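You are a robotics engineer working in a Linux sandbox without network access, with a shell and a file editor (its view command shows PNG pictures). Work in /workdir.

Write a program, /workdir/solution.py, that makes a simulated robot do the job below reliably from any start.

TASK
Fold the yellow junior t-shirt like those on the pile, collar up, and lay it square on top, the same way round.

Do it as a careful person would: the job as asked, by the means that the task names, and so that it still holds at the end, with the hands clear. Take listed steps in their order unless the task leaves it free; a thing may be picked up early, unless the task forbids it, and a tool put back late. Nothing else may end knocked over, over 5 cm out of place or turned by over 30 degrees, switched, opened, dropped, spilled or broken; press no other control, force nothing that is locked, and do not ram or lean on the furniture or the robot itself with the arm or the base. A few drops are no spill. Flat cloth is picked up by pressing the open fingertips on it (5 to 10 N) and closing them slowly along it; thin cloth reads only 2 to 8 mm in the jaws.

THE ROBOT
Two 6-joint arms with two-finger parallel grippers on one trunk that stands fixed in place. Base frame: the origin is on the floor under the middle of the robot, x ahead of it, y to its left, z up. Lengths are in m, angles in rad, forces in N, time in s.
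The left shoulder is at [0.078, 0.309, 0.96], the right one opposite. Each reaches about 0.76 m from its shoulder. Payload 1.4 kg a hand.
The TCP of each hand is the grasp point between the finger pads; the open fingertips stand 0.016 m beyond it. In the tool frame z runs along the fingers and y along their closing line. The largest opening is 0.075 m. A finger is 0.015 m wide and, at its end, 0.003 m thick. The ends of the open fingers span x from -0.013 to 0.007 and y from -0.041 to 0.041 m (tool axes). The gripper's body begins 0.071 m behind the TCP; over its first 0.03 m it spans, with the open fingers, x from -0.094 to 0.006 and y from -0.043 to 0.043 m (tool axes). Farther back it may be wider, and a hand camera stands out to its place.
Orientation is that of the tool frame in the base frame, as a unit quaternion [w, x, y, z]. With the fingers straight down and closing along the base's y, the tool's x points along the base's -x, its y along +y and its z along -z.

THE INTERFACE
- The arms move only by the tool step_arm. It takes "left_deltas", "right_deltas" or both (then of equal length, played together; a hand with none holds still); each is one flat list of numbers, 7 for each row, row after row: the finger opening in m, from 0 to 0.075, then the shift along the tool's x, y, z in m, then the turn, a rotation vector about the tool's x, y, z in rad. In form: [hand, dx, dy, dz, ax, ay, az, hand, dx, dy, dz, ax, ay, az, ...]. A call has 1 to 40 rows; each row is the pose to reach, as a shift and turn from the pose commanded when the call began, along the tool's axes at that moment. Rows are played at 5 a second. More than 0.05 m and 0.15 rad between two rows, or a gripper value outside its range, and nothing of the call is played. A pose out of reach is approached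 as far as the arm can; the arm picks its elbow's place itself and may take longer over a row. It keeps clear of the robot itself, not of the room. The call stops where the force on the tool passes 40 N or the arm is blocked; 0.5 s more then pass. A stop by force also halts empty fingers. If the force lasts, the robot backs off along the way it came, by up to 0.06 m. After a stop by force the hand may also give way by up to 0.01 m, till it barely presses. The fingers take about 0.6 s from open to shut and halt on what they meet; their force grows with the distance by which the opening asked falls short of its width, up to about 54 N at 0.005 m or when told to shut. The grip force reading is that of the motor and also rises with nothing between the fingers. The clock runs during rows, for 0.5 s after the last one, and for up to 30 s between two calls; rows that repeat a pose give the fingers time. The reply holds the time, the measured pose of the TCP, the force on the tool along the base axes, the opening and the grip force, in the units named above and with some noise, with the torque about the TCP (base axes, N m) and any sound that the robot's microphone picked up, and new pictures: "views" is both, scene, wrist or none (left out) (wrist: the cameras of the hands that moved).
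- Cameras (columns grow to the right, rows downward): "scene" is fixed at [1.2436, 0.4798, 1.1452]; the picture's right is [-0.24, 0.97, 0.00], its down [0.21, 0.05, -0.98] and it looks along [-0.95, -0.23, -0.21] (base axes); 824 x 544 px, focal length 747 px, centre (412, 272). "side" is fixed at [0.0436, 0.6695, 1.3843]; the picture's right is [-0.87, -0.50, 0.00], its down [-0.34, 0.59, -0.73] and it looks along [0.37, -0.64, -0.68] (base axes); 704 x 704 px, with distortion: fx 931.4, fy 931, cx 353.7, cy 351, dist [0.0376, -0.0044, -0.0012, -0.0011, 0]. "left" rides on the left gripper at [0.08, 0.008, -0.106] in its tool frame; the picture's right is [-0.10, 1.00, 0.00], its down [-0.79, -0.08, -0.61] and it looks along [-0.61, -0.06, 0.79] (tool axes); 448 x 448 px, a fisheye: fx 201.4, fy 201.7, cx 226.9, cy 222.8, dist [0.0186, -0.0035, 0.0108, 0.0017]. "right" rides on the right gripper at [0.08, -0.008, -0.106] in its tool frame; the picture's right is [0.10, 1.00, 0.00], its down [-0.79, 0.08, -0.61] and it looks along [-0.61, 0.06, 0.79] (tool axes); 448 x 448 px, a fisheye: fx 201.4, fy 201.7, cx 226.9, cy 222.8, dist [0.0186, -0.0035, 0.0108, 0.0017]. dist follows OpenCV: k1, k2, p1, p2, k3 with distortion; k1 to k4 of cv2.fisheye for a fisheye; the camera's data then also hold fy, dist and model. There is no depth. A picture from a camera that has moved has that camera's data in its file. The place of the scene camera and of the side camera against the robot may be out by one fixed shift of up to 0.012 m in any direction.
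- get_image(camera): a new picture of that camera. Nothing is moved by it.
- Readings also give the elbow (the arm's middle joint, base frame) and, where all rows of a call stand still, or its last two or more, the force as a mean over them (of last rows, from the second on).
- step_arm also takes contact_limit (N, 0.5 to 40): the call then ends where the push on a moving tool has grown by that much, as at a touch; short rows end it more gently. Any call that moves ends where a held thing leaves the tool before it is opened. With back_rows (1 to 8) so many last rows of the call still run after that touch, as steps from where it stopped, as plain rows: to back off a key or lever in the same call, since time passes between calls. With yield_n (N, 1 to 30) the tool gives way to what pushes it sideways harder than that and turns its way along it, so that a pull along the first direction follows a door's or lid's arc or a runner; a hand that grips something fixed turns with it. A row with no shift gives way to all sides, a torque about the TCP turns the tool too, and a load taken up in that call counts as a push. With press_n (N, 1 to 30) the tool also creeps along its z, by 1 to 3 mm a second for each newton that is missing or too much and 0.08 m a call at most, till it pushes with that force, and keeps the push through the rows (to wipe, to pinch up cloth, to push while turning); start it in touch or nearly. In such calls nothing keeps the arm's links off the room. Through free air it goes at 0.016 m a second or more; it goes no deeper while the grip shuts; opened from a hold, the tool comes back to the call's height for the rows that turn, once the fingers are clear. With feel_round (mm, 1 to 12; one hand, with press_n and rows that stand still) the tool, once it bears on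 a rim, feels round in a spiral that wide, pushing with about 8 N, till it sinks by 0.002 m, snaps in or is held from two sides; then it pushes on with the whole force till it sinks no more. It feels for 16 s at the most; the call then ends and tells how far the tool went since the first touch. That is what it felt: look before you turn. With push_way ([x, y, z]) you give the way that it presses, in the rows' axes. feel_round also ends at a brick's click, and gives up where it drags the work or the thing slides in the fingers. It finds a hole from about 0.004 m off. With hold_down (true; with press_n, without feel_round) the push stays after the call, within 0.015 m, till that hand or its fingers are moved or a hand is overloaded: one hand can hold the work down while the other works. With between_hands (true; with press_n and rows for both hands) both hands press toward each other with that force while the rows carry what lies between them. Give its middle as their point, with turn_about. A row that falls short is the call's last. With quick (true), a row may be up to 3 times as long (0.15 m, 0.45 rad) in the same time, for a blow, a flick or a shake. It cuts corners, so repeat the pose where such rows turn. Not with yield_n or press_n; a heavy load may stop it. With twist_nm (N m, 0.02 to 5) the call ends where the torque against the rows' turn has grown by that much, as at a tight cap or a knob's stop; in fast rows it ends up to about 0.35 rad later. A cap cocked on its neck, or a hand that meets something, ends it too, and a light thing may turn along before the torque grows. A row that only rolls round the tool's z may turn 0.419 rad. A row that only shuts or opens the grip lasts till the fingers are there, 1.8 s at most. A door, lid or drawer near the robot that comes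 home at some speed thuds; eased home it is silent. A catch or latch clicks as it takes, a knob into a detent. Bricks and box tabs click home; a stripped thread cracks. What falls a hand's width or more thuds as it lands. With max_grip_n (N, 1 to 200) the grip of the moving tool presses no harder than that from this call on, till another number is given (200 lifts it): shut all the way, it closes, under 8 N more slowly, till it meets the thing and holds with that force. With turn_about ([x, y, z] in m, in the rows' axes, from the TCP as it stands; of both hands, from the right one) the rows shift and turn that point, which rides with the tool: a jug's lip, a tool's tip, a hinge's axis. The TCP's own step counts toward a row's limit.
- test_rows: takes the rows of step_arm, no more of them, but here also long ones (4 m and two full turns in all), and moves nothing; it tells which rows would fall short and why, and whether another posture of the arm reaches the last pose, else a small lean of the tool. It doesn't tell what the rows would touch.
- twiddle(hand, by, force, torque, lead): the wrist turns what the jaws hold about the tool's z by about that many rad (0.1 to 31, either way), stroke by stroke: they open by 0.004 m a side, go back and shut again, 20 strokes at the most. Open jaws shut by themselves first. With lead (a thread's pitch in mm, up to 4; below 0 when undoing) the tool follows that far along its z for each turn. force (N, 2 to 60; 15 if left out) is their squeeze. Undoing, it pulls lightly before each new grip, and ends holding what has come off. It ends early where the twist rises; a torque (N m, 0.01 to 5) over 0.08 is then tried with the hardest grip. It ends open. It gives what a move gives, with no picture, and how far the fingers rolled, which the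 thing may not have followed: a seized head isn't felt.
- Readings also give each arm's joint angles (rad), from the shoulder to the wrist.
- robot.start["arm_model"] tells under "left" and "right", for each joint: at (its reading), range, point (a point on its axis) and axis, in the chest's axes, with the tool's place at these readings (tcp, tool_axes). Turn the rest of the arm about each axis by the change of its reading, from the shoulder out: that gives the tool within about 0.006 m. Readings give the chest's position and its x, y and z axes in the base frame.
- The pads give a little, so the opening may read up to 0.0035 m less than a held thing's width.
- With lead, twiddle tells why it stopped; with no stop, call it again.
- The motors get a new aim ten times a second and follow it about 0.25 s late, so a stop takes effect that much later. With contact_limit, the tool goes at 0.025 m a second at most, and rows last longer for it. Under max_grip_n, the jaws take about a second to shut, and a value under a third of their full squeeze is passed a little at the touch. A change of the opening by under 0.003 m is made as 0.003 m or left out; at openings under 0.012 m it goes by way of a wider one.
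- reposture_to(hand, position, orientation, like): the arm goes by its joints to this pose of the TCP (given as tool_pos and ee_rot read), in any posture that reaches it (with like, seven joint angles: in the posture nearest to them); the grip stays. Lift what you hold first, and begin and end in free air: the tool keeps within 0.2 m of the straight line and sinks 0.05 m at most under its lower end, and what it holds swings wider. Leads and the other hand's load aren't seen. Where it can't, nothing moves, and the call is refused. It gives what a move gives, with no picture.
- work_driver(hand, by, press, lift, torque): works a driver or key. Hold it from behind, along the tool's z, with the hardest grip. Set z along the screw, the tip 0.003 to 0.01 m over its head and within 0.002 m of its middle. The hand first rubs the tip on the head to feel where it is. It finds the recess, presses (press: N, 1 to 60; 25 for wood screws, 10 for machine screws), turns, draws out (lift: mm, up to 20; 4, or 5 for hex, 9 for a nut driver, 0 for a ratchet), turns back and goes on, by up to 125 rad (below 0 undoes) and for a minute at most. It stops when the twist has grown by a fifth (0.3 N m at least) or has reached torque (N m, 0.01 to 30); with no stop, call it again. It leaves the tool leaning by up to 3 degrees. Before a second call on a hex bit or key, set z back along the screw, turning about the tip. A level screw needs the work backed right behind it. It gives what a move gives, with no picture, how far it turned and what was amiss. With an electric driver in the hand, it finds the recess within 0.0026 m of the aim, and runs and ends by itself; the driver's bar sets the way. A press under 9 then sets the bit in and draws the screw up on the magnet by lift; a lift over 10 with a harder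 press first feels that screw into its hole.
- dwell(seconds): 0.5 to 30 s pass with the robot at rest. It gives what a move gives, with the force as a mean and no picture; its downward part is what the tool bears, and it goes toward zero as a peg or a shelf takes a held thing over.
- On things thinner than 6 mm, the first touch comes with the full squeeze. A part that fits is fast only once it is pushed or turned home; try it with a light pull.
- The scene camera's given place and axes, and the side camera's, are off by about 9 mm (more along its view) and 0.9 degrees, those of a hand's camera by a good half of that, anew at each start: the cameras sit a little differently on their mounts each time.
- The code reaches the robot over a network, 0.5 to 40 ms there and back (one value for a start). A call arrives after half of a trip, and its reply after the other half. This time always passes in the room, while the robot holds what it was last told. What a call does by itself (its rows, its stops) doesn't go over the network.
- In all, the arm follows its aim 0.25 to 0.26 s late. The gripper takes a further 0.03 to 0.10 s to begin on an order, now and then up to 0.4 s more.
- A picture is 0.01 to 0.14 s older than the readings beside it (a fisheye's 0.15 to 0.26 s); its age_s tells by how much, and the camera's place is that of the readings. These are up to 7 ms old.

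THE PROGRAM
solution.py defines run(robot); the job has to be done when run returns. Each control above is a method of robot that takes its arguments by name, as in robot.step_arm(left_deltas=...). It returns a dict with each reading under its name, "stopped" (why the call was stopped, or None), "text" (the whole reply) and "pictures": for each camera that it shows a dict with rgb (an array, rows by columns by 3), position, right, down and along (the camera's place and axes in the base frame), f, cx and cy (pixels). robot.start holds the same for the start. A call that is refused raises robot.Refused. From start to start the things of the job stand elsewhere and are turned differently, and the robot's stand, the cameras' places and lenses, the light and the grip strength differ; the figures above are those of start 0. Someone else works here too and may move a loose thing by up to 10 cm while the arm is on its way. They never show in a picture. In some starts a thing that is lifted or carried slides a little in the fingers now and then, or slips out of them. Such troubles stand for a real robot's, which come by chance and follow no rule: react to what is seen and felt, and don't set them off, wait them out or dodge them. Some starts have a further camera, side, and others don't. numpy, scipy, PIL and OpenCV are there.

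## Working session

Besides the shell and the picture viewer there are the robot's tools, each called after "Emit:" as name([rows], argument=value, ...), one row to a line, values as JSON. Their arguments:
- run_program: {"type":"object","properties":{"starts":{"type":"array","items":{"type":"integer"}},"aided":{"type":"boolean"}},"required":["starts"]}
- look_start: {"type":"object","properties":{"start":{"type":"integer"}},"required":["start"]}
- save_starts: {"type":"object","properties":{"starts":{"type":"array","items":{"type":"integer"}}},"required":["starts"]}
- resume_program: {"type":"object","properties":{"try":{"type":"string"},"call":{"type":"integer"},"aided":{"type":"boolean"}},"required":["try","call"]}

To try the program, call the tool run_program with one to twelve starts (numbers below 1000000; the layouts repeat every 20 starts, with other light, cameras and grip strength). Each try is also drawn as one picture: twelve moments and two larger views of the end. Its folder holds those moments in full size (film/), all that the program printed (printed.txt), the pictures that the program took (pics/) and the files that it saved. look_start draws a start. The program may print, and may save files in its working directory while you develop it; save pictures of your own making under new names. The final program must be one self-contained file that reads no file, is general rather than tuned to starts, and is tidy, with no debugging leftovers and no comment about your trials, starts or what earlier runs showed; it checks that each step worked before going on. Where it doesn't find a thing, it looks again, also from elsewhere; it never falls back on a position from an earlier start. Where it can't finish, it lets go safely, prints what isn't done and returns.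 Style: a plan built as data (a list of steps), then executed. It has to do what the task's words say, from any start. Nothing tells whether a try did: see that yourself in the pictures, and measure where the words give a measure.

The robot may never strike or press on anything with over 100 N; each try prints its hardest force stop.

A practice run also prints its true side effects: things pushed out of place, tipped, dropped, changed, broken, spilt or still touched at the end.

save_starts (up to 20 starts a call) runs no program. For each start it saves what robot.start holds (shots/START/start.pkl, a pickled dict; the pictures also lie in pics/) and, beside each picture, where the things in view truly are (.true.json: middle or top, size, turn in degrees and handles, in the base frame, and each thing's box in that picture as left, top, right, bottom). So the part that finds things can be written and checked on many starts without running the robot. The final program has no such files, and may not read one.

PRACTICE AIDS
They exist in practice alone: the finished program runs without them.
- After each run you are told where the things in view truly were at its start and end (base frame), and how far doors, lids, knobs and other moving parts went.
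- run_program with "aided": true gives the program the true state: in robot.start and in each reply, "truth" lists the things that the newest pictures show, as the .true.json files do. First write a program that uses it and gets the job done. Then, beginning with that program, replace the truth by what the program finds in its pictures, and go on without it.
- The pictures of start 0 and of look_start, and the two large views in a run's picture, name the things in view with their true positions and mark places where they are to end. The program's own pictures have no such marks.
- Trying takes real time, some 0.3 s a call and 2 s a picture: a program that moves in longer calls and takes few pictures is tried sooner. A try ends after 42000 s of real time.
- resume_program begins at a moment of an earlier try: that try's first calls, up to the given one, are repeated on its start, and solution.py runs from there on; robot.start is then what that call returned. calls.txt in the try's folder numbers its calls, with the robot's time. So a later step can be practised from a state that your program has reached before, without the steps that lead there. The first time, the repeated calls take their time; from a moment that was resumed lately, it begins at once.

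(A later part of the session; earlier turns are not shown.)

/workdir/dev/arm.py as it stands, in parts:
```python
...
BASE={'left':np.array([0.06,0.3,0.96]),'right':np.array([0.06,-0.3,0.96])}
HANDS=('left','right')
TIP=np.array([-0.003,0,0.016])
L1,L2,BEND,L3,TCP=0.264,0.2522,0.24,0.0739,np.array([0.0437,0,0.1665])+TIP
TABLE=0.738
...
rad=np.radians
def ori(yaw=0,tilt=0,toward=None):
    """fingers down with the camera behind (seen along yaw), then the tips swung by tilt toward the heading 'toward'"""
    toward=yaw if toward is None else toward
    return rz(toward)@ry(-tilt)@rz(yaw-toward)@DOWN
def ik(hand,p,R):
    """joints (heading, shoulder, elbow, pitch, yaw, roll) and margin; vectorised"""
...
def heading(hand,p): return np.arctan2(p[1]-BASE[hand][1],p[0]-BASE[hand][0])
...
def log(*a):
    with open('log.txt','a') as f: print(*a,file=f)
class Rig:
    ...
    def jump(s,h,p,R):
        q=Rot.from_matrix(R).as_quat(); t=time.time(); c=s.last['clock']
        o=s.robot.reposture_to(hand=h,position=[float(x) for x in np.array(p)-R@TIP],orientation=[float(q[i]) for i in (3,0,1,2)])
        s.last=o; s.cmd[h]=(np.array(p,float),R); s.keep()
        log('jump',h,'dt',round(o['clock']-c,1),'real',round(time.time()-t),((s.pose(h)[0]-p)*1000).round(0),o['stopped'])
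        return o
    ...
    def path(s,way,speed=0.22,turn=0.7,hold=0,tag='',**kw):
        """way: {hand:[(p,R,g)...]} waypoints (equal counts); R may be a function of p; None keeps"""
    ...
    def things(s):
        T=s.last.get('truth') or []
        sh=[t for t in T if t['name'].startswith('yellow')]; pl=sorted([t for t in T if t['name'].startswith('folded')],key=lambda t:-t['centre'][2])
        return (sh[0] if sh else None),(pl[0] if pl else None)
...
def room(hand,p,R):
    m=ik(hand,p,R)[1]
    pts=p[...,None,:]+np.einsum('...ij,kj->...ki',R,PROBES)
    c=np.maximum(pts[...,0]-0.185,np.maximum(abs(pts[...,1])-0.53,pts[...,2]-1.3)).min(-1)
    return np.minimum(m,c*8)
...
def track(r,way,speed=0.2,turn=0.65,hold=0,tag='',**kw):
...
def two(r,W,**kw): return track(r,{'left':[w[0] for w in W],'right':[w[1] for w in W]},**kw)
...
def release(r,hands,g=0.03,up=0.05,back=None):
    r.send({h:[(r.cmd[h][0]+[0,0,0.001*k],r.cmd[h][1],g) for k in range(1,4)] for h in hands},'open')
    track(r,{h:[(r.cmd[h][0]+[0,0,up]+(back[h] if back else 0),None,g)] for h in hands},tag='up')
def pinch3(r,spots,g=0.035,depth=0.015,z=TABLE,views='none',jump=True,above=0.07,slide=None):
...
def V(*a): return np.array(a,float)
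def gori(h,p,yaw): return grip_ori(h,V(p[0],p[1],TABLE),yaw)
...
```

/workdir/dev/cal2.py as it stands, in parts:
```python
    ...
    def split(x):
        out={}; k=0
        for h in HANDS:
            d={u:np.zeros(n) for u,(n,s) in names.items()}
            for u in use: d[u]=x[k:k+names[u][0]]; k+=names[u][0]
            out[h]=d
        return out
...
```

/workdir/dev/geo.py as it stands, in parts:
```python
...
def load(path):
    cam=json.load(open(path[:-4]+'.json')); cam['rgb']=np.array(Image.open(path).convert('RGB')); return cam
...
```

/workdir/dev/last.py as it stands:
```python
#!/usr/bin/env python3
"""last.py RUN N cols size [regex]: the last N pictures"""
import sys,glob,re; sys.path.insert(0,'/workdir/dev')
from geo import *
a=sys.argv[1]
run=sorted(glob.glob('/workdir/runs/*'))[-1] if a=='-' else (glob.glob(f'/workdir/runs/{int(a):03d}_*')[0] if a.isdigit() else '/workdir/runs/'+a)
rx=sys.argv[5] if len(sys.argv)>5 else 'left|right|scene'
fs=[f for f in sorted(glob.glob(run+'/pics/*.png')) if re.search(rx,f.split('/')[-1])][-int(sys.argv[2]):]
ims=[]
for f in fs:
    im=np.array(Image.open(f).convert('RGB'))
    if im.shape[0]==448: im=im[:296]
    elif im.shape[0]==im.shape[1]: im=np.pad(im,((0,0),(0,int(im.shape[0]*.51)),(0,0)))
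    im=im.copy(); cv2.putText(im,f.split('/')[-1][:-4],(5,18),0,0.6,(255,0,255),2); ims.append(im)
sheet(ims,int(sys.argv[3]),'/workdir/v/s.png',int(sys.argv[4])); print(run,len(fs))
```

View /workdir/v/s.png

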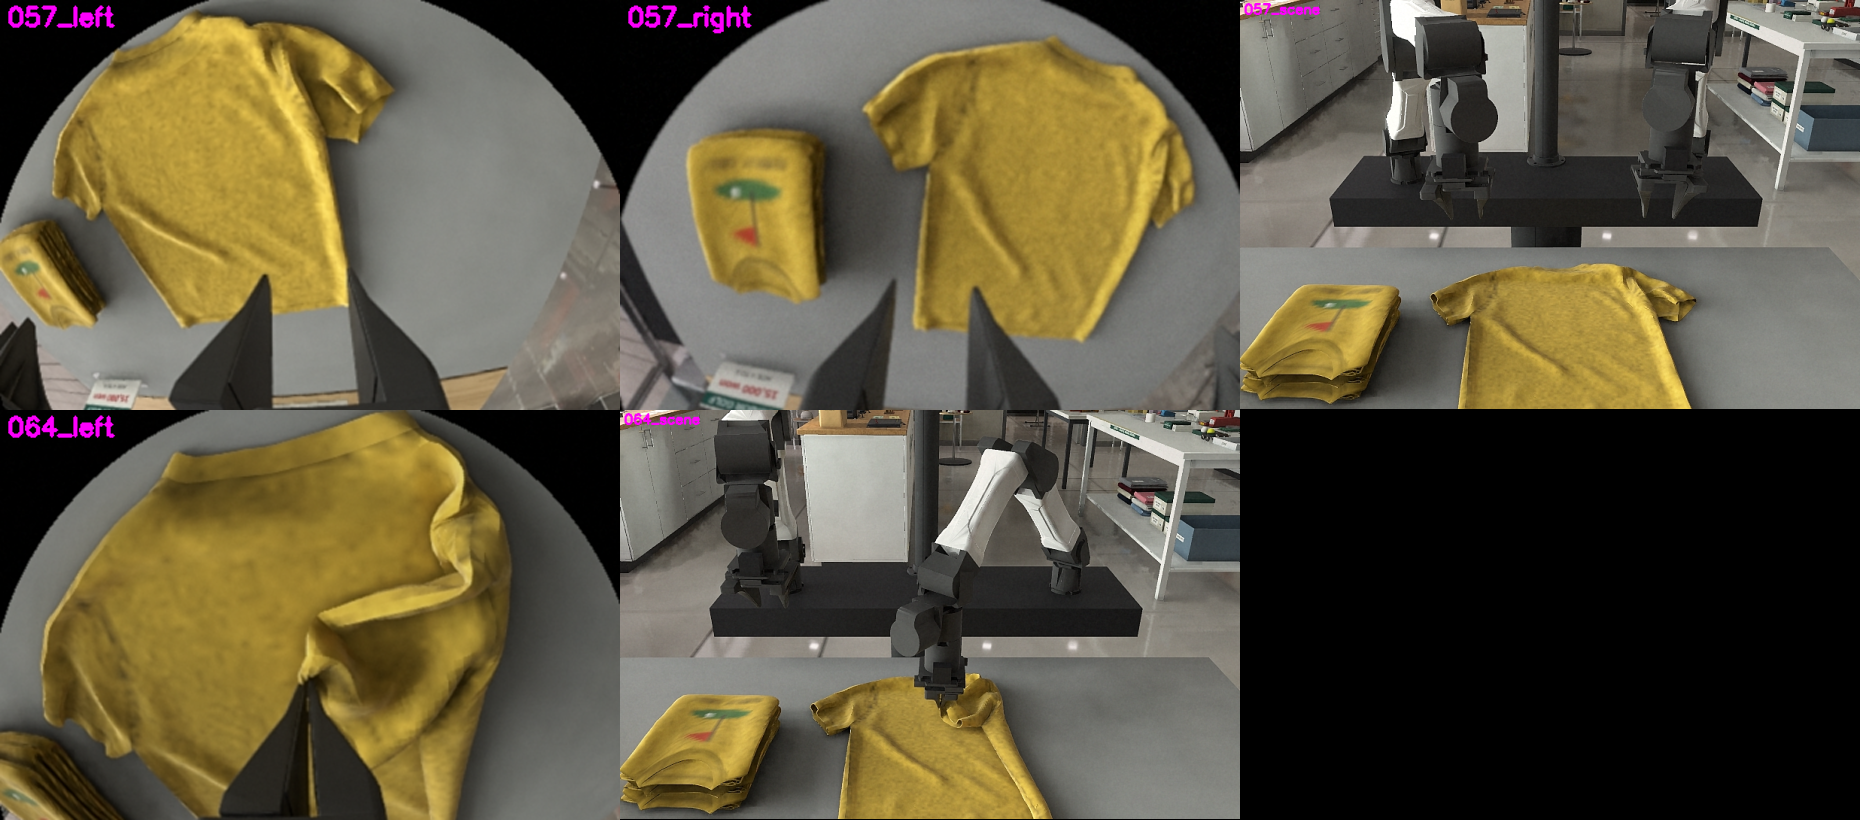

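```bash
cd /workdir; cat > solution.py <<'E'
import sys; sys.path.insert(0,'/workdir/dev')
from arm import *
def fold(r,S,yf,g=0.035,end=0.016,over=0.0):
    o=pinch3(r,S,g=g,depth=0.012,views='wrist')
    if o<0.001: raise RuntimeError('miss')
    W={}; xm=np.mean([P[0] for P,R in S.values()])
    for h,(P,R) in S.items():
        d=P[1]-yf; W[h]=[]; x=P[0]+0.008*np.sign(P[0]-xm)
        for a in rad(np.array([20,50,90,130,160,180])):
            W[h].append((V(x,yf+d*np.cos(a)-np.sign(d)*over*a/np.pi,TABLE+0.01+(end-.01)*a/np.pi+0.9*abs(d)*np.sin(a)),R,0))
    track(r,W,speed=0.1,views='both')
    release(r,HANDS)
def run(robot):
    r=Rig(robot)
    def look(): two(r,[((V(.44,.17,.95),ori(0),0.04),(V(.44,-.12,.95),ori(0),0.04))],views='both')
    r.jump('left',V(.3,.1,.9),ori(0))
    A=V(.635,-.095,0); B=V(.305,-.105,0)
    fold(r,{'right':(A,gori('right',A,rad(15))),'left':(B,gori('left',B,rad(0)))},-0.05,over=0.005)
    look()
    log(r.things()[0])
E
```

```text
(no output)
```

Emit:
resume_program(try="032_start16", call=41, aided=true)

```text
start 16: the program crashed; ended at 110 s after 3 calls; force stops 0; side effects: none; picture: runs/034_start16/film.png
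truly, at the start (base frame, m): yellow junior t-shirt middle [0.409, -0.032, 0.77], its own corners (two of the hem, then the upper outer ends) [[0.375, -0.045, 0.742], [0.421, -0.053, 0.742], [0.47, -0.1, 0.741], [0.378, 0.058, 0.741]], the middle of its top edge [0.466, 0.0, 0.741], 21% lying open; folded yellow t-shirt middle [0.485, -0.338, 0.792], turned -94.0 degrees; folded yellow t-shirt middle [0.484, -0.34, 0.771], turned -92.0 degrees; folded yellow t-shirt middle [0.49, -0.347, 0.75], turned -95.0 degrees
truly, at the end (base frame, m): yellow junior t-shirt middle [0.436, 0.029, 0.744], its own corners (two of the hem, then the upper outer ends) [[0.659, 0.195, 0.744], [0.659, -0.11, 0.747], [0.345, -0.195, 0.754], [0.351, 0.242, 0.759]], the middle of its top edge [0.241, 0.031, 0.742], 96% lying open; folded yellow t-shirt middle [0.485, -0.338, 0.792], turned -94.0 degrees; folded yellow t-shirt middle [0.484, -0.34, 0.771], turned -92.0 degrees; folded yellow t-shirt middle [0.49, -0.347, 0.75], turned -95.0 degrees; junior price sign middle [0.85, -0.47, 0.805], turned -90.0 degrees
Traceback (most recent call last):
  File "solution.py", line 18, in run
    fold(r,{'right':(A,gori('right',A,rad(15))),'left':(B,gori('left',B,rad(0)))},-0.05,over=0.005)
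    ~~~~^^^^^^^^^^^^^^^^^^^^^^^^^^^^^^^^^^^^^^^^^^^^^^^^^^^^^^^^^^^^^^^^^^^^^^^^^^^^^^^^^^^^^^^^^^^
  File "solution.py", line 4, in fold
    o=pinch3(r,S,g=g,depth=0.012,views='wrist')
  File "/workdir/dev/arm.py", line 234, in pinch3
    if jump: r.jump(h,c+[0,0,above],R)
             ~~~~~~^^^^^^^^^^^^^^^^^^^
  File "/workdir/dev/arm.py", line 85, in jump
    o=s.robot.reposture_to(hand=h,position=[float(x) for x in np.array(p)-R@TIP],orientation=[float(q[i]) for i in (3,0,1,2)])
Refused: it found no way there; nothing moved
```

```bash
cd /workdir; cat runs/034_start16/log.txt | cut -c1-200 | tail -42; rm -f v/s.png; python3 dev/last.py - 9 3 620 'left|right|scene'
```

```text
restored 0.00046855577202826787 /workdir/runs/032_start16/state.pkl
jump left dt 1.3 real 1 [ 2. -2. -1.] None
   grip_ori right [ 0.635 -0.095  0.738] cost 0.56 margin 0.18
   grip_ori left [ 0.305 -0.105  0.738] cost 0.00 margin 0.27
jump right dt 1.0 real 1 [-8.  2. -9.] None
/workdir/runs/034_start16 3
```

View /workdir/v/s.png

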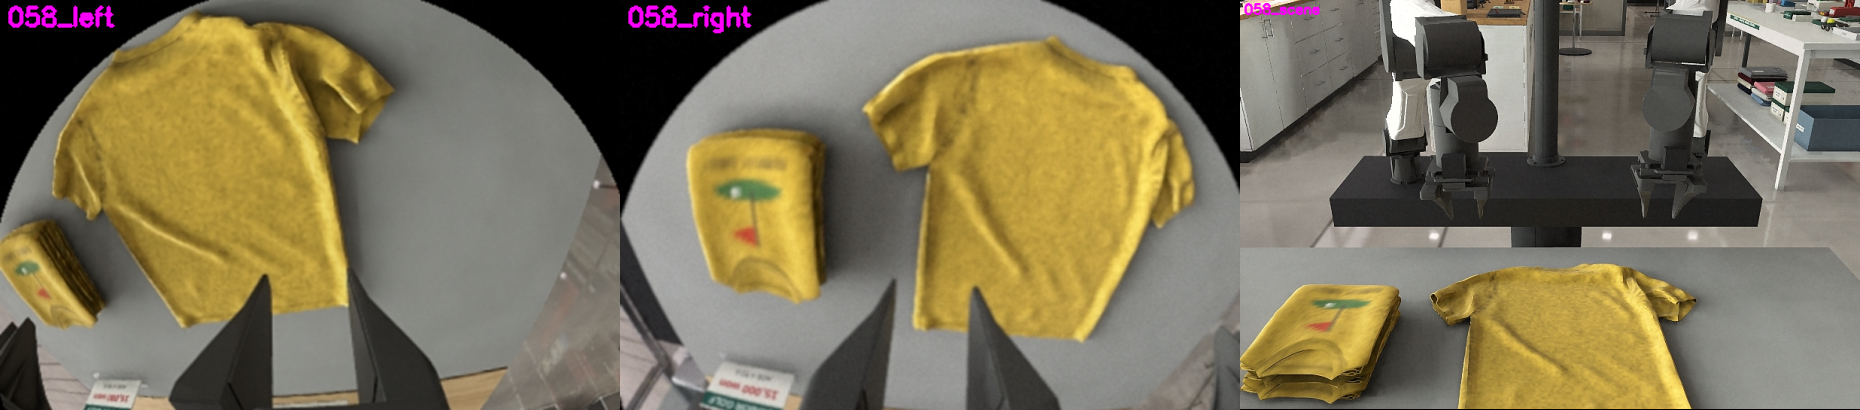

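```bash
cd /workdir; cat > solution.py <<'E'
import sys,pickle; sys.path.insert(0,'/workdir/dev')
from arm import *
def rows(r,h,L):
    p0,R0=r.cmd[h]; flat=[]
    for p,R in L: flat+=[0.035,*(R0.T@(p-R@TIP-p0+R0@TIP)),*Rot.from_matrix(R0.T@R).as_rotvec()]
    return [float(x) for x in flat]
def run(robot):
    r=Rig(robot)
    r.jump('left',V(.35,.25,.9),ori(0)); r.jump('right',V(.35,-.25,.9),ori(0))
    A=V(.635,-.095,.78); RA=gori('right',A,rad(15))
    ys=np.linspace(0.1,-.15,26)
    t=time.time()
    o=robot.test_rows(right_deltas=rows(r,'right',[(A,RA)]*26),left_deltas=rows(r,'left',[(V(.305,y,.78),ori(0)) for y in ys]))
    log(time.time()-t,{k:v for k,v in o.items() if k!='pictures'})
E
```

```text
(no output)
```

Emit:
resume_program(try="032_start16", call=41)

```text
start 16: the program ran to its end; ended at 110 s after 3 calls; force stops 0; side effects: none; picture: runs/035_start16/film.png
truly, at the start (base frame, m): yellow junior t-shirt middle [0.409, -0.032, 0.77], its own corners (two of the hem, then the upper outer ends) [[0.375, -0.045, 0.742], [0.421, -0.053, 0.742], [0.47, -0.1, 0.741], [0.378, 0.058, 0.741]], the middle of its top edge [0.466, 0.0, 0.741], 21% lying open; folded yellow t-shirt middle [0.485, -0.338, 0.792], turned -94.0 degrees; folded yellow t-shirt middle [0.484, -0.34, 0.771], turned -92.0 degrees; folded yellow t-shirt middle [0.49, -0.347, 0.75], turned -95.0 degrees
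truly, at the end (base frame, m): yellow junior t-shirt middle [0.436, 0.029, 0.744], its own corners (two of the hem, then the upper outer ends) [[0.659, 0.195, 0.744], [0.659, -0.11, 0.747], [0.345, -0.195, 0.754], [0.351, 0.242, 0.759]], the middle of its top edge [0.241, 0.031, 0.742], 96% lying open; folded yellow t-shirt middle [0.485, -0.338, 0.792], turned -94.0 degrees; folded yellow t-shirt middle [0.484, -0.34, 0.771], turned -92.0 degrees; folded yellow t-shirt middle [0.49, -0.347, 0.75], turned -95.0 degrees
```

```bash
cd /workdir; cat runs/035_start16/log.txt | cut -c1-3000
```

```text
restored 0.00046855577202826787 /workdir/runs/032_start16/state.pkl
jump left dt 1.3 real 1 [ 2. -3. -1.] None
jump right dt 1.3 real 1 [-0.  1. -1.] None
   grip_ori right [ 0.635 -0.095  0.738] cost 0.56 margin 0.18
0.1283867359161377 {'stopped': None, 'text': 'left hand would fall short: row 21, 22, 23, 24, 25, 26 (row 21: the arm would meet the other arm; short by 0.011 m and 0.0 rad; no clear posture reaches the last pose from here; it does with the tool turned by [-0.262, 0.0, 0.0] rad about the base axes)', 'left hand would fall short': 'row 21, 22, 23, 24, 25, 26 (row 21: the arm would meet the other arm; short by 0.011 m and 0.0 rad; no clear posture reaches the last pose from here; it does with the tool turned by [-0.262, 0.0, 0.0] rad about the base axes)'}
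```

```bash
cd /workdir; cat > solution.py <<'E'
import sys,pickle,re; sys.path.insert(0,'/workdir/dev')
from arm import *
def rows(r,h,L):
    p0,R0=r.cmd[h]; flat=[]
    for p,R in L: flat+=[0.035,*(R0.T@(p-R@TIP-p0+R0@TIP)),*Rot.from_matrix(R0.T@R).as_rotvec()]
    return [float(x) for x in flat]
def run(robot):
    r=Rig(robot); g=np.random.default_rng(1); out=[]
    r.jump('left',V(.35,.35,.9),ori(0)); r.jump('right',V(.35,-.35,.9),ori(0))
    sg={'left':1,'right':-1}
    def rnd(h): return ori(rad(g.uniform(-110,110)-30*sg[h]),rad(abs(g.normal(0,25))),rad(g.normal(-40*sg[h],50)))
    while len(out)<900:
        h,k=HANDS if g.random()<.5 else HANDS[::-1]
        z=g.choice([.76,.8,.95])
        A=V(g.uniform(.26,.68),sg[h]*g.uniform(-.08,.2),z); RA=rnd(h)
        if room(h,A,RA)<.1: continue
        RB=rnd(k); x=g.uniform(.26,.68) if g.random()<.6 else A[0]+g.normal(0,.06)
        P=np.array([V(x,A[1]+sg[k]*d,z) for d in np.linspace(.36,-.1,39)])
        m=room(k,P,np.tile(RB,(39,1,1))); n=np.argmax(m<.08) if (m<.08).any() else 39
        if n<15: continue
        P=P[:n]
        o=robot.test_rows(**{h+'_deltas':rows(r,h,[r.cmd[h]]+[(A,RA)]*n),k+'_deltas':rows(r,k,[(P[0],RB)]+[(p,RB) for p in P])})
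        out.append((h,A,RA,k,P,RB,o['text']))
    pickle.dump(out,open('clash.pkl','wb'))
E
```

```text
(no output)
```

Emit:
resume_program(try="032_start16", call=41)

```text
start 16: the program ran to its end; ended at 130 s after 902 calls; force stops 0; side effects: none; picture: runs/036_start16/film.png
truly, at the start (base frame, m): yellow junior t-shirt middle [0.409, -0.032, 0.77], its own corners (two of the hem, then the upper outer ends) [[0.375, -0.045, 0.742], [0.421, -0.053, 0.742], [0.47, -0.1, 0.741], [0.378, 0.058, 0.741]], the middle of its top edge [0.466, 0.0, 0.741], 21% lying open; folded yellow t-shirt middle [0.485, -0.338, 0.792], turned -94.0 degrees; folded yellow t-shirt middle [0.484, -0.34, 0.771], turned -92.0 degrees; folded yellow t-shirt middle [0.49, -0.347, 0.75], turned -95.0 degrees
truly, at the end (base frame, m): yellow junior t-shirt middle [0.436, 0.029, 0.744], its own corners (two of the hem, then the upper outer ends) [[0.659, 0.195, 0.744], [0.659, -0.11, 0.747], [0.345, -0.195, 0.754], [0.351, 0.242, 0.759]], the middle of its top edge [0.241, 0.031, 0.742], 96% lying open; folded yellow t-shirt middle [0.485, -0.338, 0.792], turned -94.0 degrees; folded yellow t-shirt middle [0.484, -0.34, 0.771], turned -92.0 degrees; folded yellow t-shirt middle [0.49, -0.347, 0.75], turned -95.0 degrees
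```

```bash
cd /workdir; cat > dev/fitclash.py <<'E'
import sys,pickle,re; sys.path.insert(0,'/workdir/dev')
from arm import *
from scipy.optimize import least_squares
D=pickle.load(open('/workdir/runs/036_start16/clash.pkl','rb'))
S=[];free=[]
for h,A,RA,k,P,RB,t in D:
    m=re.findall(r'\(row (\d+): ([^;]*);',t)
    if not m: free.append({h:(A,RA),k:(P[-1],RB)}); continue
    n,why=min((int(a),b) for a,b in m)
    if 'other arm' in why and n>3: S.append({h:(A,RA),k:((P[n-2]+P[n-3])/2,RB)})
print(len(S),len(free))
def frames(h,L):
    p=np.array([s[h][0] for s in L]); R=np.array([s[h][1] for s in L]); q=ik(h,p,R)[0]
    u=np.stack([np.cos(q[:,0]),np.sin(q[:,0]),0*q[:,0]],-1); z=np.array([0,0,1.])
    d=lambda a:u*np.sin(a)[:,None]+z*np.cos(a)[:,None]
    sh=BASE[h]+0.02*u; el=sh+L1*d(q[:,1]); wp=el+L2*d(q[:,1]+q[:,2]-BEND); W=p-R@TCP
    return sh,el,wp,W,p,R,d(q[:,1]+q[:,2]-BEND-np.pi/2)
def spheres(F,x):
    sh,el,wp,W,p,R,n=F; C=[];r=[]
    for t in (.25,.5,.75): C.append(sh+(el-sh)*t); r.append(x[0])
    C.append(el); r.append(x[1])
    for t in (.2,.4,.6,.8): C.append(el+(wp-el)*t+n*x[2]*(1-t)); r.append(x[3])
    C+= [wp,(wp+W)/2,W+R[:,:,0]*x[15]]; r+=[x[4],x[5],x[6]]
    for loc,rr in (((x[7],0,-.125),x[8]),((x[9],.035,-.095),x[10]),((x[9],-.035,-.095),x[10]),((x[11],0,-.125),x[12]),((-.02,0,-.045),x[13]),((0,0,0),x[14])):
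        C.append(p+R@np.array(loc)); r.append(rr)
    return np.stack(C,1),np.array(r)
def gap(FF,x,arg=False):
    (a,ra),(b,rb)=[spheres(F,x) for F in FF]
    d=np.linalg.norm(a[:,:,None]-b[:,None],axis=-1)-ra[:,None]-rb[None]
    return d.reshape(len(d),-1).argmin(1) if arg else d.min((1,2))
FS=[frames(h,S) for h in HANDS]; FF=[frames(h,free) for h in HANDS]
x0=np.array([.04,.05,.02,.04,.05,.05,.05,-.04,.045,-.055,.04,.085,.025,.025,.015,0])
f=lambda x:np.r_[gap(FS,x),np.minimum(0,gap(FF,x)),(x-x0)*.3]
x=least_squares(f,x0,loss='soft_l1',f_scale=.005).x
print(x.round(3).tolist()); g=gap(FS,x); print(np.percentile(g,[1,5,25,50,75,95,99]).round(3),np.percentile(gap(FF,x),[0,1,5]).round(3))
a=gap(FS,x,True); import collections; print(collections.Counter(tuple(sorted(divmod(int(i),17))) for i in a).most_common(20))
E
python3 dev/fitclash.py
```

```text
595 304
[0.038, 0.058, 0.051, 0.046, 0.045, 0.069, 0.05, 0.001, 0.015, -0.083, 0.012, 0.116, 0.002, 0.01, 0.009, -0.02]
[-0.027 -0.016 -0.006  0.     0.007  0.019  0.029] [-0.026 -0.01  -0.002]
[((9, 9), 243), ((9, 10), 100), ((10, 14), 47), ((10, 10), 34), ((12, 13), 24), ((9, 14), 19), ((11, 12), 13), ((12, 12), 12), ((13, 13), 11), ((11, 13), 10), ((11, 14), 10), ((16, 16), 10), ((10, 12), 10), ((10, 13), 8), ((3, 9), 7), ((9, 12), 6), ((6, 9), 5), ((15, 15), 4), ((10, 11), 4), ((5, 9), 3)]
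```

```bash
cd /workdir; cat > dev/fitclash2.py <<'E'
exec(open('/workdir/dev/fitclash.py').read().split('def frames')[0])
def Ry(a): return Rot.from_rotvec(np.outer(a,[0,1,0])).as_matrix()
def Rz(a): return Rot.from_rotvec(np.outer(a,[0,0,1])).as_matrix()
def frames(h,L):
    p=np.array([s[h][0] for s in L]); R=np.array([s[h][1] for s in L]); q=ik(h,p,R)[0]
    H=Rz(q[:,0]); A=H@Ry(q[:,1]); B=A@Ry(q[:,2]-BEND); C=A@Ry(q[:,2]+q[:,3])
    sh=BASE[h]+0.02*H[:,:,0]; el=sh+L1*A[:,:,2]; wp=el+L2*B[:,:,2]; W=wp+L3*C[:,:,2]
    return [(sh,A),(el,B),(wp,C),(W,R@Rz(-q[:,5])),(p,R)]
# frame, x, y, z, r, mirrored in y
M=[(0,0,0,.12,.04,0),(0,0,0,.2,.04,0),(0,0,0,.264,.055,0),(1,-.04,0,.06,.05,0),(1,-.03,0,.12,.04,0),(1,-.015,0,.18,.04,0),
   (2,0,.015,0,.045,1),(2,.02,0,.06,.05,0),(2,-.03,0,.07,.05,0),(3,0,0,.035,.045,0),(4,-.04,.04,-.095,.025,1),(4,-.08,.025,-.095,.02,1),(4,0,0,-.1,.03,0),(4,.085,0,-.125,.025,0),(4,-.02,.02,-.05,.02,1),(4,0,.017,-.005,.01,1)]
x0=np.array([m[1:5] for m in M]).ravel()
def spheres(F,x):
    C=[];r=[]
    for m,v in zip(M,x.reshape(-1,4)):
        o,R=F[m[0]]
        for s in ((1,-1) if m[5] else (0,)): C.append(o+R@(v[:3]*[1,s,1])); r.append(v[3])
    return np.stack(C,1),np.array(r)
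def gap(FF,x):
    (a,ra),(b,rb)=[spheres(F,x) for F in FF]
    d=np.sqrt(np.maximum((a*a).sum(-1)[:,:,None]+(b*b).sum(-1)[:,None]-2*a@b.transpose(0,2,1),0))-ra[:,None]-rb[None]
    return d.min((1,2))
FS=[frames(h,S) for h in HANDS]; FF=[frames(h,free) for h in HANDS]
f=lambda x:np.r_[gap(FS,x),np.minimum(0,gap(FF,x)),(x-x0)*.2]
x=least_squares(f,x0,loss='soft_l1',f_scale=.005,max_nfev=60).x
print([(m[0],*v.round(3).tolist(),m[5]) for m,v in zip(M,x.reshape(-1,4))]); g=gap(FS,x); print(np.percentile(g,[1,5,25,50,75,95,99]).round(3),np.percentile(gap(FF,x),[0,1,5]).round(3))
E
time python3 dev/fitclash2.py
```

```text
595 304
[(0, 0.0, 0.0, 0.12, 0.04, 0), (0, 0.004, -0.0, 0.2, 0.046, 0), (0, -0.001, -0.0, 0.273, 0.062, 0), (1, -0.035, 0.0, 0.06, 0.065, 0), (1, -0.032, 0.0, 0.121, 0.038, 0), (1, 0.003, -0.0, 0.186, 0.035, 0), (2, -0.001, -0.0, 0.013, 0.048, 1), (2, -0.003, 0.0, 0.083, 0.034, 0), (2, -0.069, -0.0, 0.076, 0.033, 0), (3, 0.025, 0.0, -0.381, -0.025, 0), (4, -0.033, 0.158, -0.076, -0.076, 1), (4, -0.147, 0.05, -0.058, 0.0, 1), (4, 0.112, 0.0, -0.09, -0.083, 0), (4, 0.092, 0.0, -0.139, 0.009, 0), (4, 0.04, 0.1, -0.012, -0.064, 1), (4, 0.004, -0.005, -0.008, -0.022, 1)]
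[-0.011 -0.008 -0.003 -0.     0.004  0.009  0.02 ] [-0.012 -0.005  0.002]
real	0m17.974s
user	0m19.131s
sys	0m3.293s
```

```bash
cd /workdir; cat >> dev/arm.py <<'E'
# link, x, y, z, radius
BALLS=np.array([(0,0,0,.12,.04),(0,0,0,.2,.046),(0,0,0,.273,.062),(1,-.035,0,.06,.062),(1,-.032,0,.121,.04),(1,0,0,.186,.036),(2,0,0,.013,.048),(2,0,0,.083,.036),(2,-.069,0,.076,.034),
  (3,-.047,0,-.14,.034),(3,-.05,.03,-.095,.028),(3,-.05,-.03,-.095,.028),(3,-.085,0,-.095,.02),(3,.085,0,-.13,.018),(3,-.02,0,-.05,.022),(3,0,0,-.01,.01)])
def balls(h,p,R):
    q=ik(h,p,R)[0]; e=lambda a,k:Rot.from_rotvec(np.outer(a,np.eye(3)[k])).as_matrix()
    H=e(q[:,0],2); A=H@e(q[:,1],1); B=A@e(q[:,2]-BEND,1); C=A@e(q[:,2]+q[:,3],1)
    sh=BASE[h]+0.02*H[:,:,0]; el=sh+L1*A[:,:,2]; wp=el+L2*B[:,:,2]
    F=[(sh,A),(el,B),(wp,C),(p,R)]
    return np.stack([F[int(b[0])][0]+F[int(b[0])][1]@b[1:4] for b in BALLS],1)
def apart(l,r):
    a,b=[balls(h,np.atleast_2d(p),np.asarray(R).reshape(-1,3,3)) for h,(p,R) in zip(HANDS,(l,r))]
    return (np.linalg.norm(a[:,:,None]-b[:,None],axis=-1)-BALLS[:,4,None]-BALLS[None,:,4]).min((1,2))
E
python3 - <<'E'
exec(open('/workdir/dev/fitclash.py').read().split('def frames')[0])
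for L in (S,free):
    g=apart(*[(np.array([s[h][0] for s in L]),np.array([s[h][1] for s in L])) for h in HANDS]); print(np.percentile(g,[1,5,25,50,75,95,99]).round(3))
import os; os.chdir('/tmp')
for y0 in (-.04,0,.038,.08):
  for side,far,near in ((1,'left','right'),(-1,'right','left')):
    out=[]
    for yaw,t in ((0,0),(0,15),(30,15),(45,25),(60,30),(90,20),(90,35)):
        A=V(.635,y0+side*.135,.745); B=V(.305,y0+side*.14,.745)
        RA=gori(far,A,heading(far,A)); RB=ori(rad(side*yaw),rad(t))
        P={far:(A,RA),near:(B,RB)}
        out.append('%d/%d: %.3f m%.2f'%(yaw,t,apart(P['left'],P['right'])[0],room(near,B,RB)))
    print(y0,far,' | '.join(out))
E
```

```text
595 304
[-0.037 -0.029 -0.014 -0.006 -0.001  0.006  0.011]
[-0.029 -0.016  0.006  0.026  0.058  0.114  0.144]
-0.04 left 0/0: 0.014 m0.30 | 0/15: 0.024 m0.07 | 30/15: 0.028 m0.19 | 45/25: 0.035 m0.24 | 60/30: 0.050 m0.43 | 90/20: 0.038 m0.44 | 90/35: 0.071 m0.44
-0.04 right 0/0: -0.003 m-0.19 | 0/15: -0.011 m0.06 | 30/15: -0.003 m0.14 | 45/25: 0.014 m0.24 | 60/30: 0.021 m0.43 | 90/20: 0.013 m0.32 | 90/35: 0.036 m0.44
0 left 0/0: -0.003 m0.08 | 0/15: 0.003 m0.07 | 30/15: 0.012 m0.19 | 45/25: 0.019 m0.24 | 60/30: 0.030 m0.43 | 90/20: 0.020 m0.44 | 90/35: 0.050 m0.44
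0 right 0/0: -0.003 m0.08 | 0/15: 0.003 m0.07 | 30/15: 0.012 m0.19 | 45/25: 0.019 m0.24 | 60/30: 0.030 m0.43 | 90/20: 0.020 m0.44 | 90/35: 0.050 m0.44
0.038 left 0/0: -0.004 m-0.18 | 0/15: -0.010 m0.07 | 30/15: -0.003 m0.16 | 45/25: 0.013 m0.24 | 60/30: 0.020 m0.43 | 90/20: 0.013 m0.33 | 90/35: 0.036 m0.44
0.038 right 0/0: 0.014 m0.30 | 0/15: 0.024 m0.07 | 30/15: 0.029 m0.19 | 45/25: 0.036 m0.24 | 60/30: 0.049 m0.43 | 90/20: 0.038 m0.44 | 90/35: 0.071 m0.44
0.08 left 0/0: 0.005 m-0.47 | 0/15: -0.002 m-0.23 | 30/15: -0.002 m-0.15 | 45/25: 0.006 m0.22 | 60/30: 0.012 m0.43 | 90/20: 0.000 m0.04 | 90/35: 0.021 m0.44
0.08 right 0/0: 0.022 m0.30 | 0/15: 0.033 m0.07 | 30/15: 0.032 m0.19 | 45/25: 0.043 m0.24 | 60/30: 0.061 m0.43 | 90/20: 0.044 m0.44 | 90/35: 0.079 m0.44
```

```bash
cd /workdir; cat > solution.py <<'E'
import sys; sys.path.insert(0,'/workdir/dev')
from arm import *
def fold(r,S,yf,g=0.035,end=0.016,over=0.0):
    o=pinch3(r,S,g=g,depth=0.012,views='wrist')
    if o<0.001: raise RuntimeError('miss')
    W={}; xm=np.mean([P[0] for P,R in S.values()])
    for h,(P,R) in S.items():
        d=P[1]-yf; W[h]=[]; x=P[0]+0.004*np.sign(P[0]-xm)
        for a in rad(np.array([20,50,90,130,160,180])):
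            W[h].append((V(x,yf+d*np.cos(a)-np.sign(d)*over*a/np.pi,TABLE+0.01+(end-.01)*a/np.pi+0.9*abs(d)*np.sin(a)),R,0))
    track(r,W,speed=0.1,views='both')
    release(r,HANDS)
def run(robot):
    r=Rig(robot)
    def look(): two(r,[((V(.44,.17,.95),ori(0),0.04),(V(.44,-.12,.95),ori(0),0.04))],views='both')
    r.jump('left',V(.3,.1,.9),ori(0))
    A=V(.632,-.095,0); B=V(.312,-.10,0)
    fold(r,{'right':(A,gori('right',A,rad(15))),'left':(B,ori(rad(-50),rad(25)))},-0.05,over=0.008)
    track(r,{'left':[(V(.3,.15,.88),ori(0),0.04)]})
    look()
    log(r.things()[0])
E
```

```text
(no output)
```

Emit:
resume_program(try="032_start16", call=41, aided=true)

```text
start 16: the program ran to its end; ended at 125 s after 11 calls; force stops 0; side effects: none; picture: runs/037_start16/film.png
truly, at the start (base frame, m): yellow junior t-shirt middle [0.409, -0.032, 0.77], its own corners (two of the hem, then the upper outer ends) [[0.375, -0.045, 0.742], [0.421, -0.053, 0.742], [0.47, -0.1, 0.741], [0.378, 0.058, 0.741]], the middle of its top edge [0.466, 0.0, 0.741], 21% lying open; folded yellow t-shirt middle [0.485, -0.338, 0.792], turned -94.0 degrees; folded yellow t-shirt middle [0.484, -0.34, 0.771], turned -92.0 degrees; folded yellow t-shirt middle [0.49, -0.347, 0.75], turned -95.0 degrees
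truly, at the end (base frame, m): yellow junior t-shirt middle [0.432, 0.049, 0.749], its own corners (two of the hem, then the upper outer ends) [[0.646, 0.187, 0.745], [0.654, 0.0, 0.758], [0.346, -0.071, 0.751], [0.335, 0.216, 0.758]], the middle of its top edge [0.233, -0.004, 0.742], 63% lying open; folded yellow t-shirt middle [0.485, -0.338, 0.792], turned -94.0 degrees; folded yellow t-shirt middle [0.484, -0.34, 0.771], turned -92.0 degrees; folded yellow t-shirt middle [0.49, -0.347, 0.75], turned -95.0 degrees
```

```bash
cd /workdir; cat runs/037_start16/log.txt | cut -c1-200 | tail -32; rm -f v/s.png; python3 dev/last.py - 9 3 620 'left|right|scene'
```

```text
     right [ 0.65  -0.088  0.753] err [22.  9. 41.] rot 5.3 F [4.3, 1.5, 8.9] open 0.035 0.1
     left [ 0.323 -0.101  0.742] err [19. 36. 39.] rot 9.9 F [-1.9, 4.6, 9.1] open 0.0352 0.3
     ! stops so far: 1
      T own [[0.65, 0.2, 0.744], [0.676, -0.102, 0.746], [0.367, -0.214, 0.753], [0.341, 0.227, 0.759]] neck [0.246, 0.004, 0.742] open 0.96 top 0.764
[3] close t=115.8 real=16 rows=6 stop=None
     right [ 0.65  -0.086  0.754] err [23. 10. 36.] rot 5.5 F [2.4, -0.1, 6.0] open 0.0032 37.5
     left [ 0.326 -0.106  0.743] err [22. 32. 34.] rot 9.9 F [-1.5, 3.3, 6.1] open 0.0018 42.3
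     ! stops so far: 1
      T own [[0.644, 0.191, 0.746], [0.671, -0.091, 0.752], [0.367, -0.215, 0.752], [0.335, 0.216, 0.759]] neck [0.245, -0.012, 0.742] open 0.92 top 0.767
[4]  t=118.6 real=22 rows=11 stop=None
     right [0.634 0.007 0.766] err [-2.  4. 12.] rot 1.1 F [-9.5, -6.1, 1.9] open 0.0032 37.5
     left [0.305 0.042 0.779] err [-3. 34. 25.] rot 10.1 F [-0.3, -0.4, 1.9] open 0.0016 41.8
     ! stops so far: 1
      T own [[0.646, 0.187, 0.746], [0.654, 0.001, 0.762], [0.346, -0.07, 0.752], [0.335, 0.216, 0.758]] neck [0.233, -0.004, 0.742] open 0.62 top 0.788
[5] open t=119.7 real=8 rows=3 stop=None
     left [0.301 0.045 0.777] err [-7. 37. 20.] rot 10.6 F [0.7, -1.1, 0.4] open 0.0296 0.1
     right [0.637 0.007 0.766] err [1. 4. 9.] rot 1.3 F [-6.9, -3.8, 1.0] open 0.03 0.1
     ! stops so far: 1
      T own [[0.646, 0.187, 0.745], [0.654, 0.0, 0.757], [0.346, -0.071, 0.751], [0.335, 0.216, 0.758]] neck [0.233, -0.004, 0.742] open 0.63 top 0.782
[6] up t=120.7 real=5 rows=2 stop=None
     left [0.3   0.047 0.82 ] err [-8. 39. 13.] rot 11.3 F [-0.1, 0.0, -2.0] open 0.0296 0.0
     right [0.634 0.005 0.797] err [ -2.   2. -10.] rot 1.3 F [2.3, 1.0, -1.1] open 0.03 0.0
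     ! stops so far: 1
      T own [[0.646, 0.187, 0.745], [0.654, 0.0, 0.758], [0.346, -0.071, 0.751], [0.335, 0.216, 0.758]] neck [0.233, -0.004, 0.742] open 0.63 top 0.782
[7]  t=122.8 real=1 rows=8 stop=None
     left [0.272 0.184 0.899] err [-28.  34.  19.] rot 10.4 F [0.9, -1.4, -1.8] open 0.0396 0.1
     ! stops so far: 1
[8]  t=124.8 real=3 rows=7 stop=None
     left [0.415 0.223 0.963] err [-25.  53.  13.] rot 10.7 F [-5.9, 0.9, -2.9] open 0.0396 0.1
     right [ 0.441 -0.117  0.95 ] err [1. 3. 0.] rot 0.7 F [6.5, 3.7, 3.4] open 0.04 0.1
     ! stops so far: 1
{'name': 'yellow junior t-shirt', 'centre': [0.432, 0.049, 0.749], 'corners': [[0.646, 0.187, 0.745], [0.304, 0.202, 0.747], [0.234, -0.005, 0.751], [0.666, -0.035, 0.742]], 'top_z': 0.782, 'own_corne
/workdir/runs/037_start16 9
```

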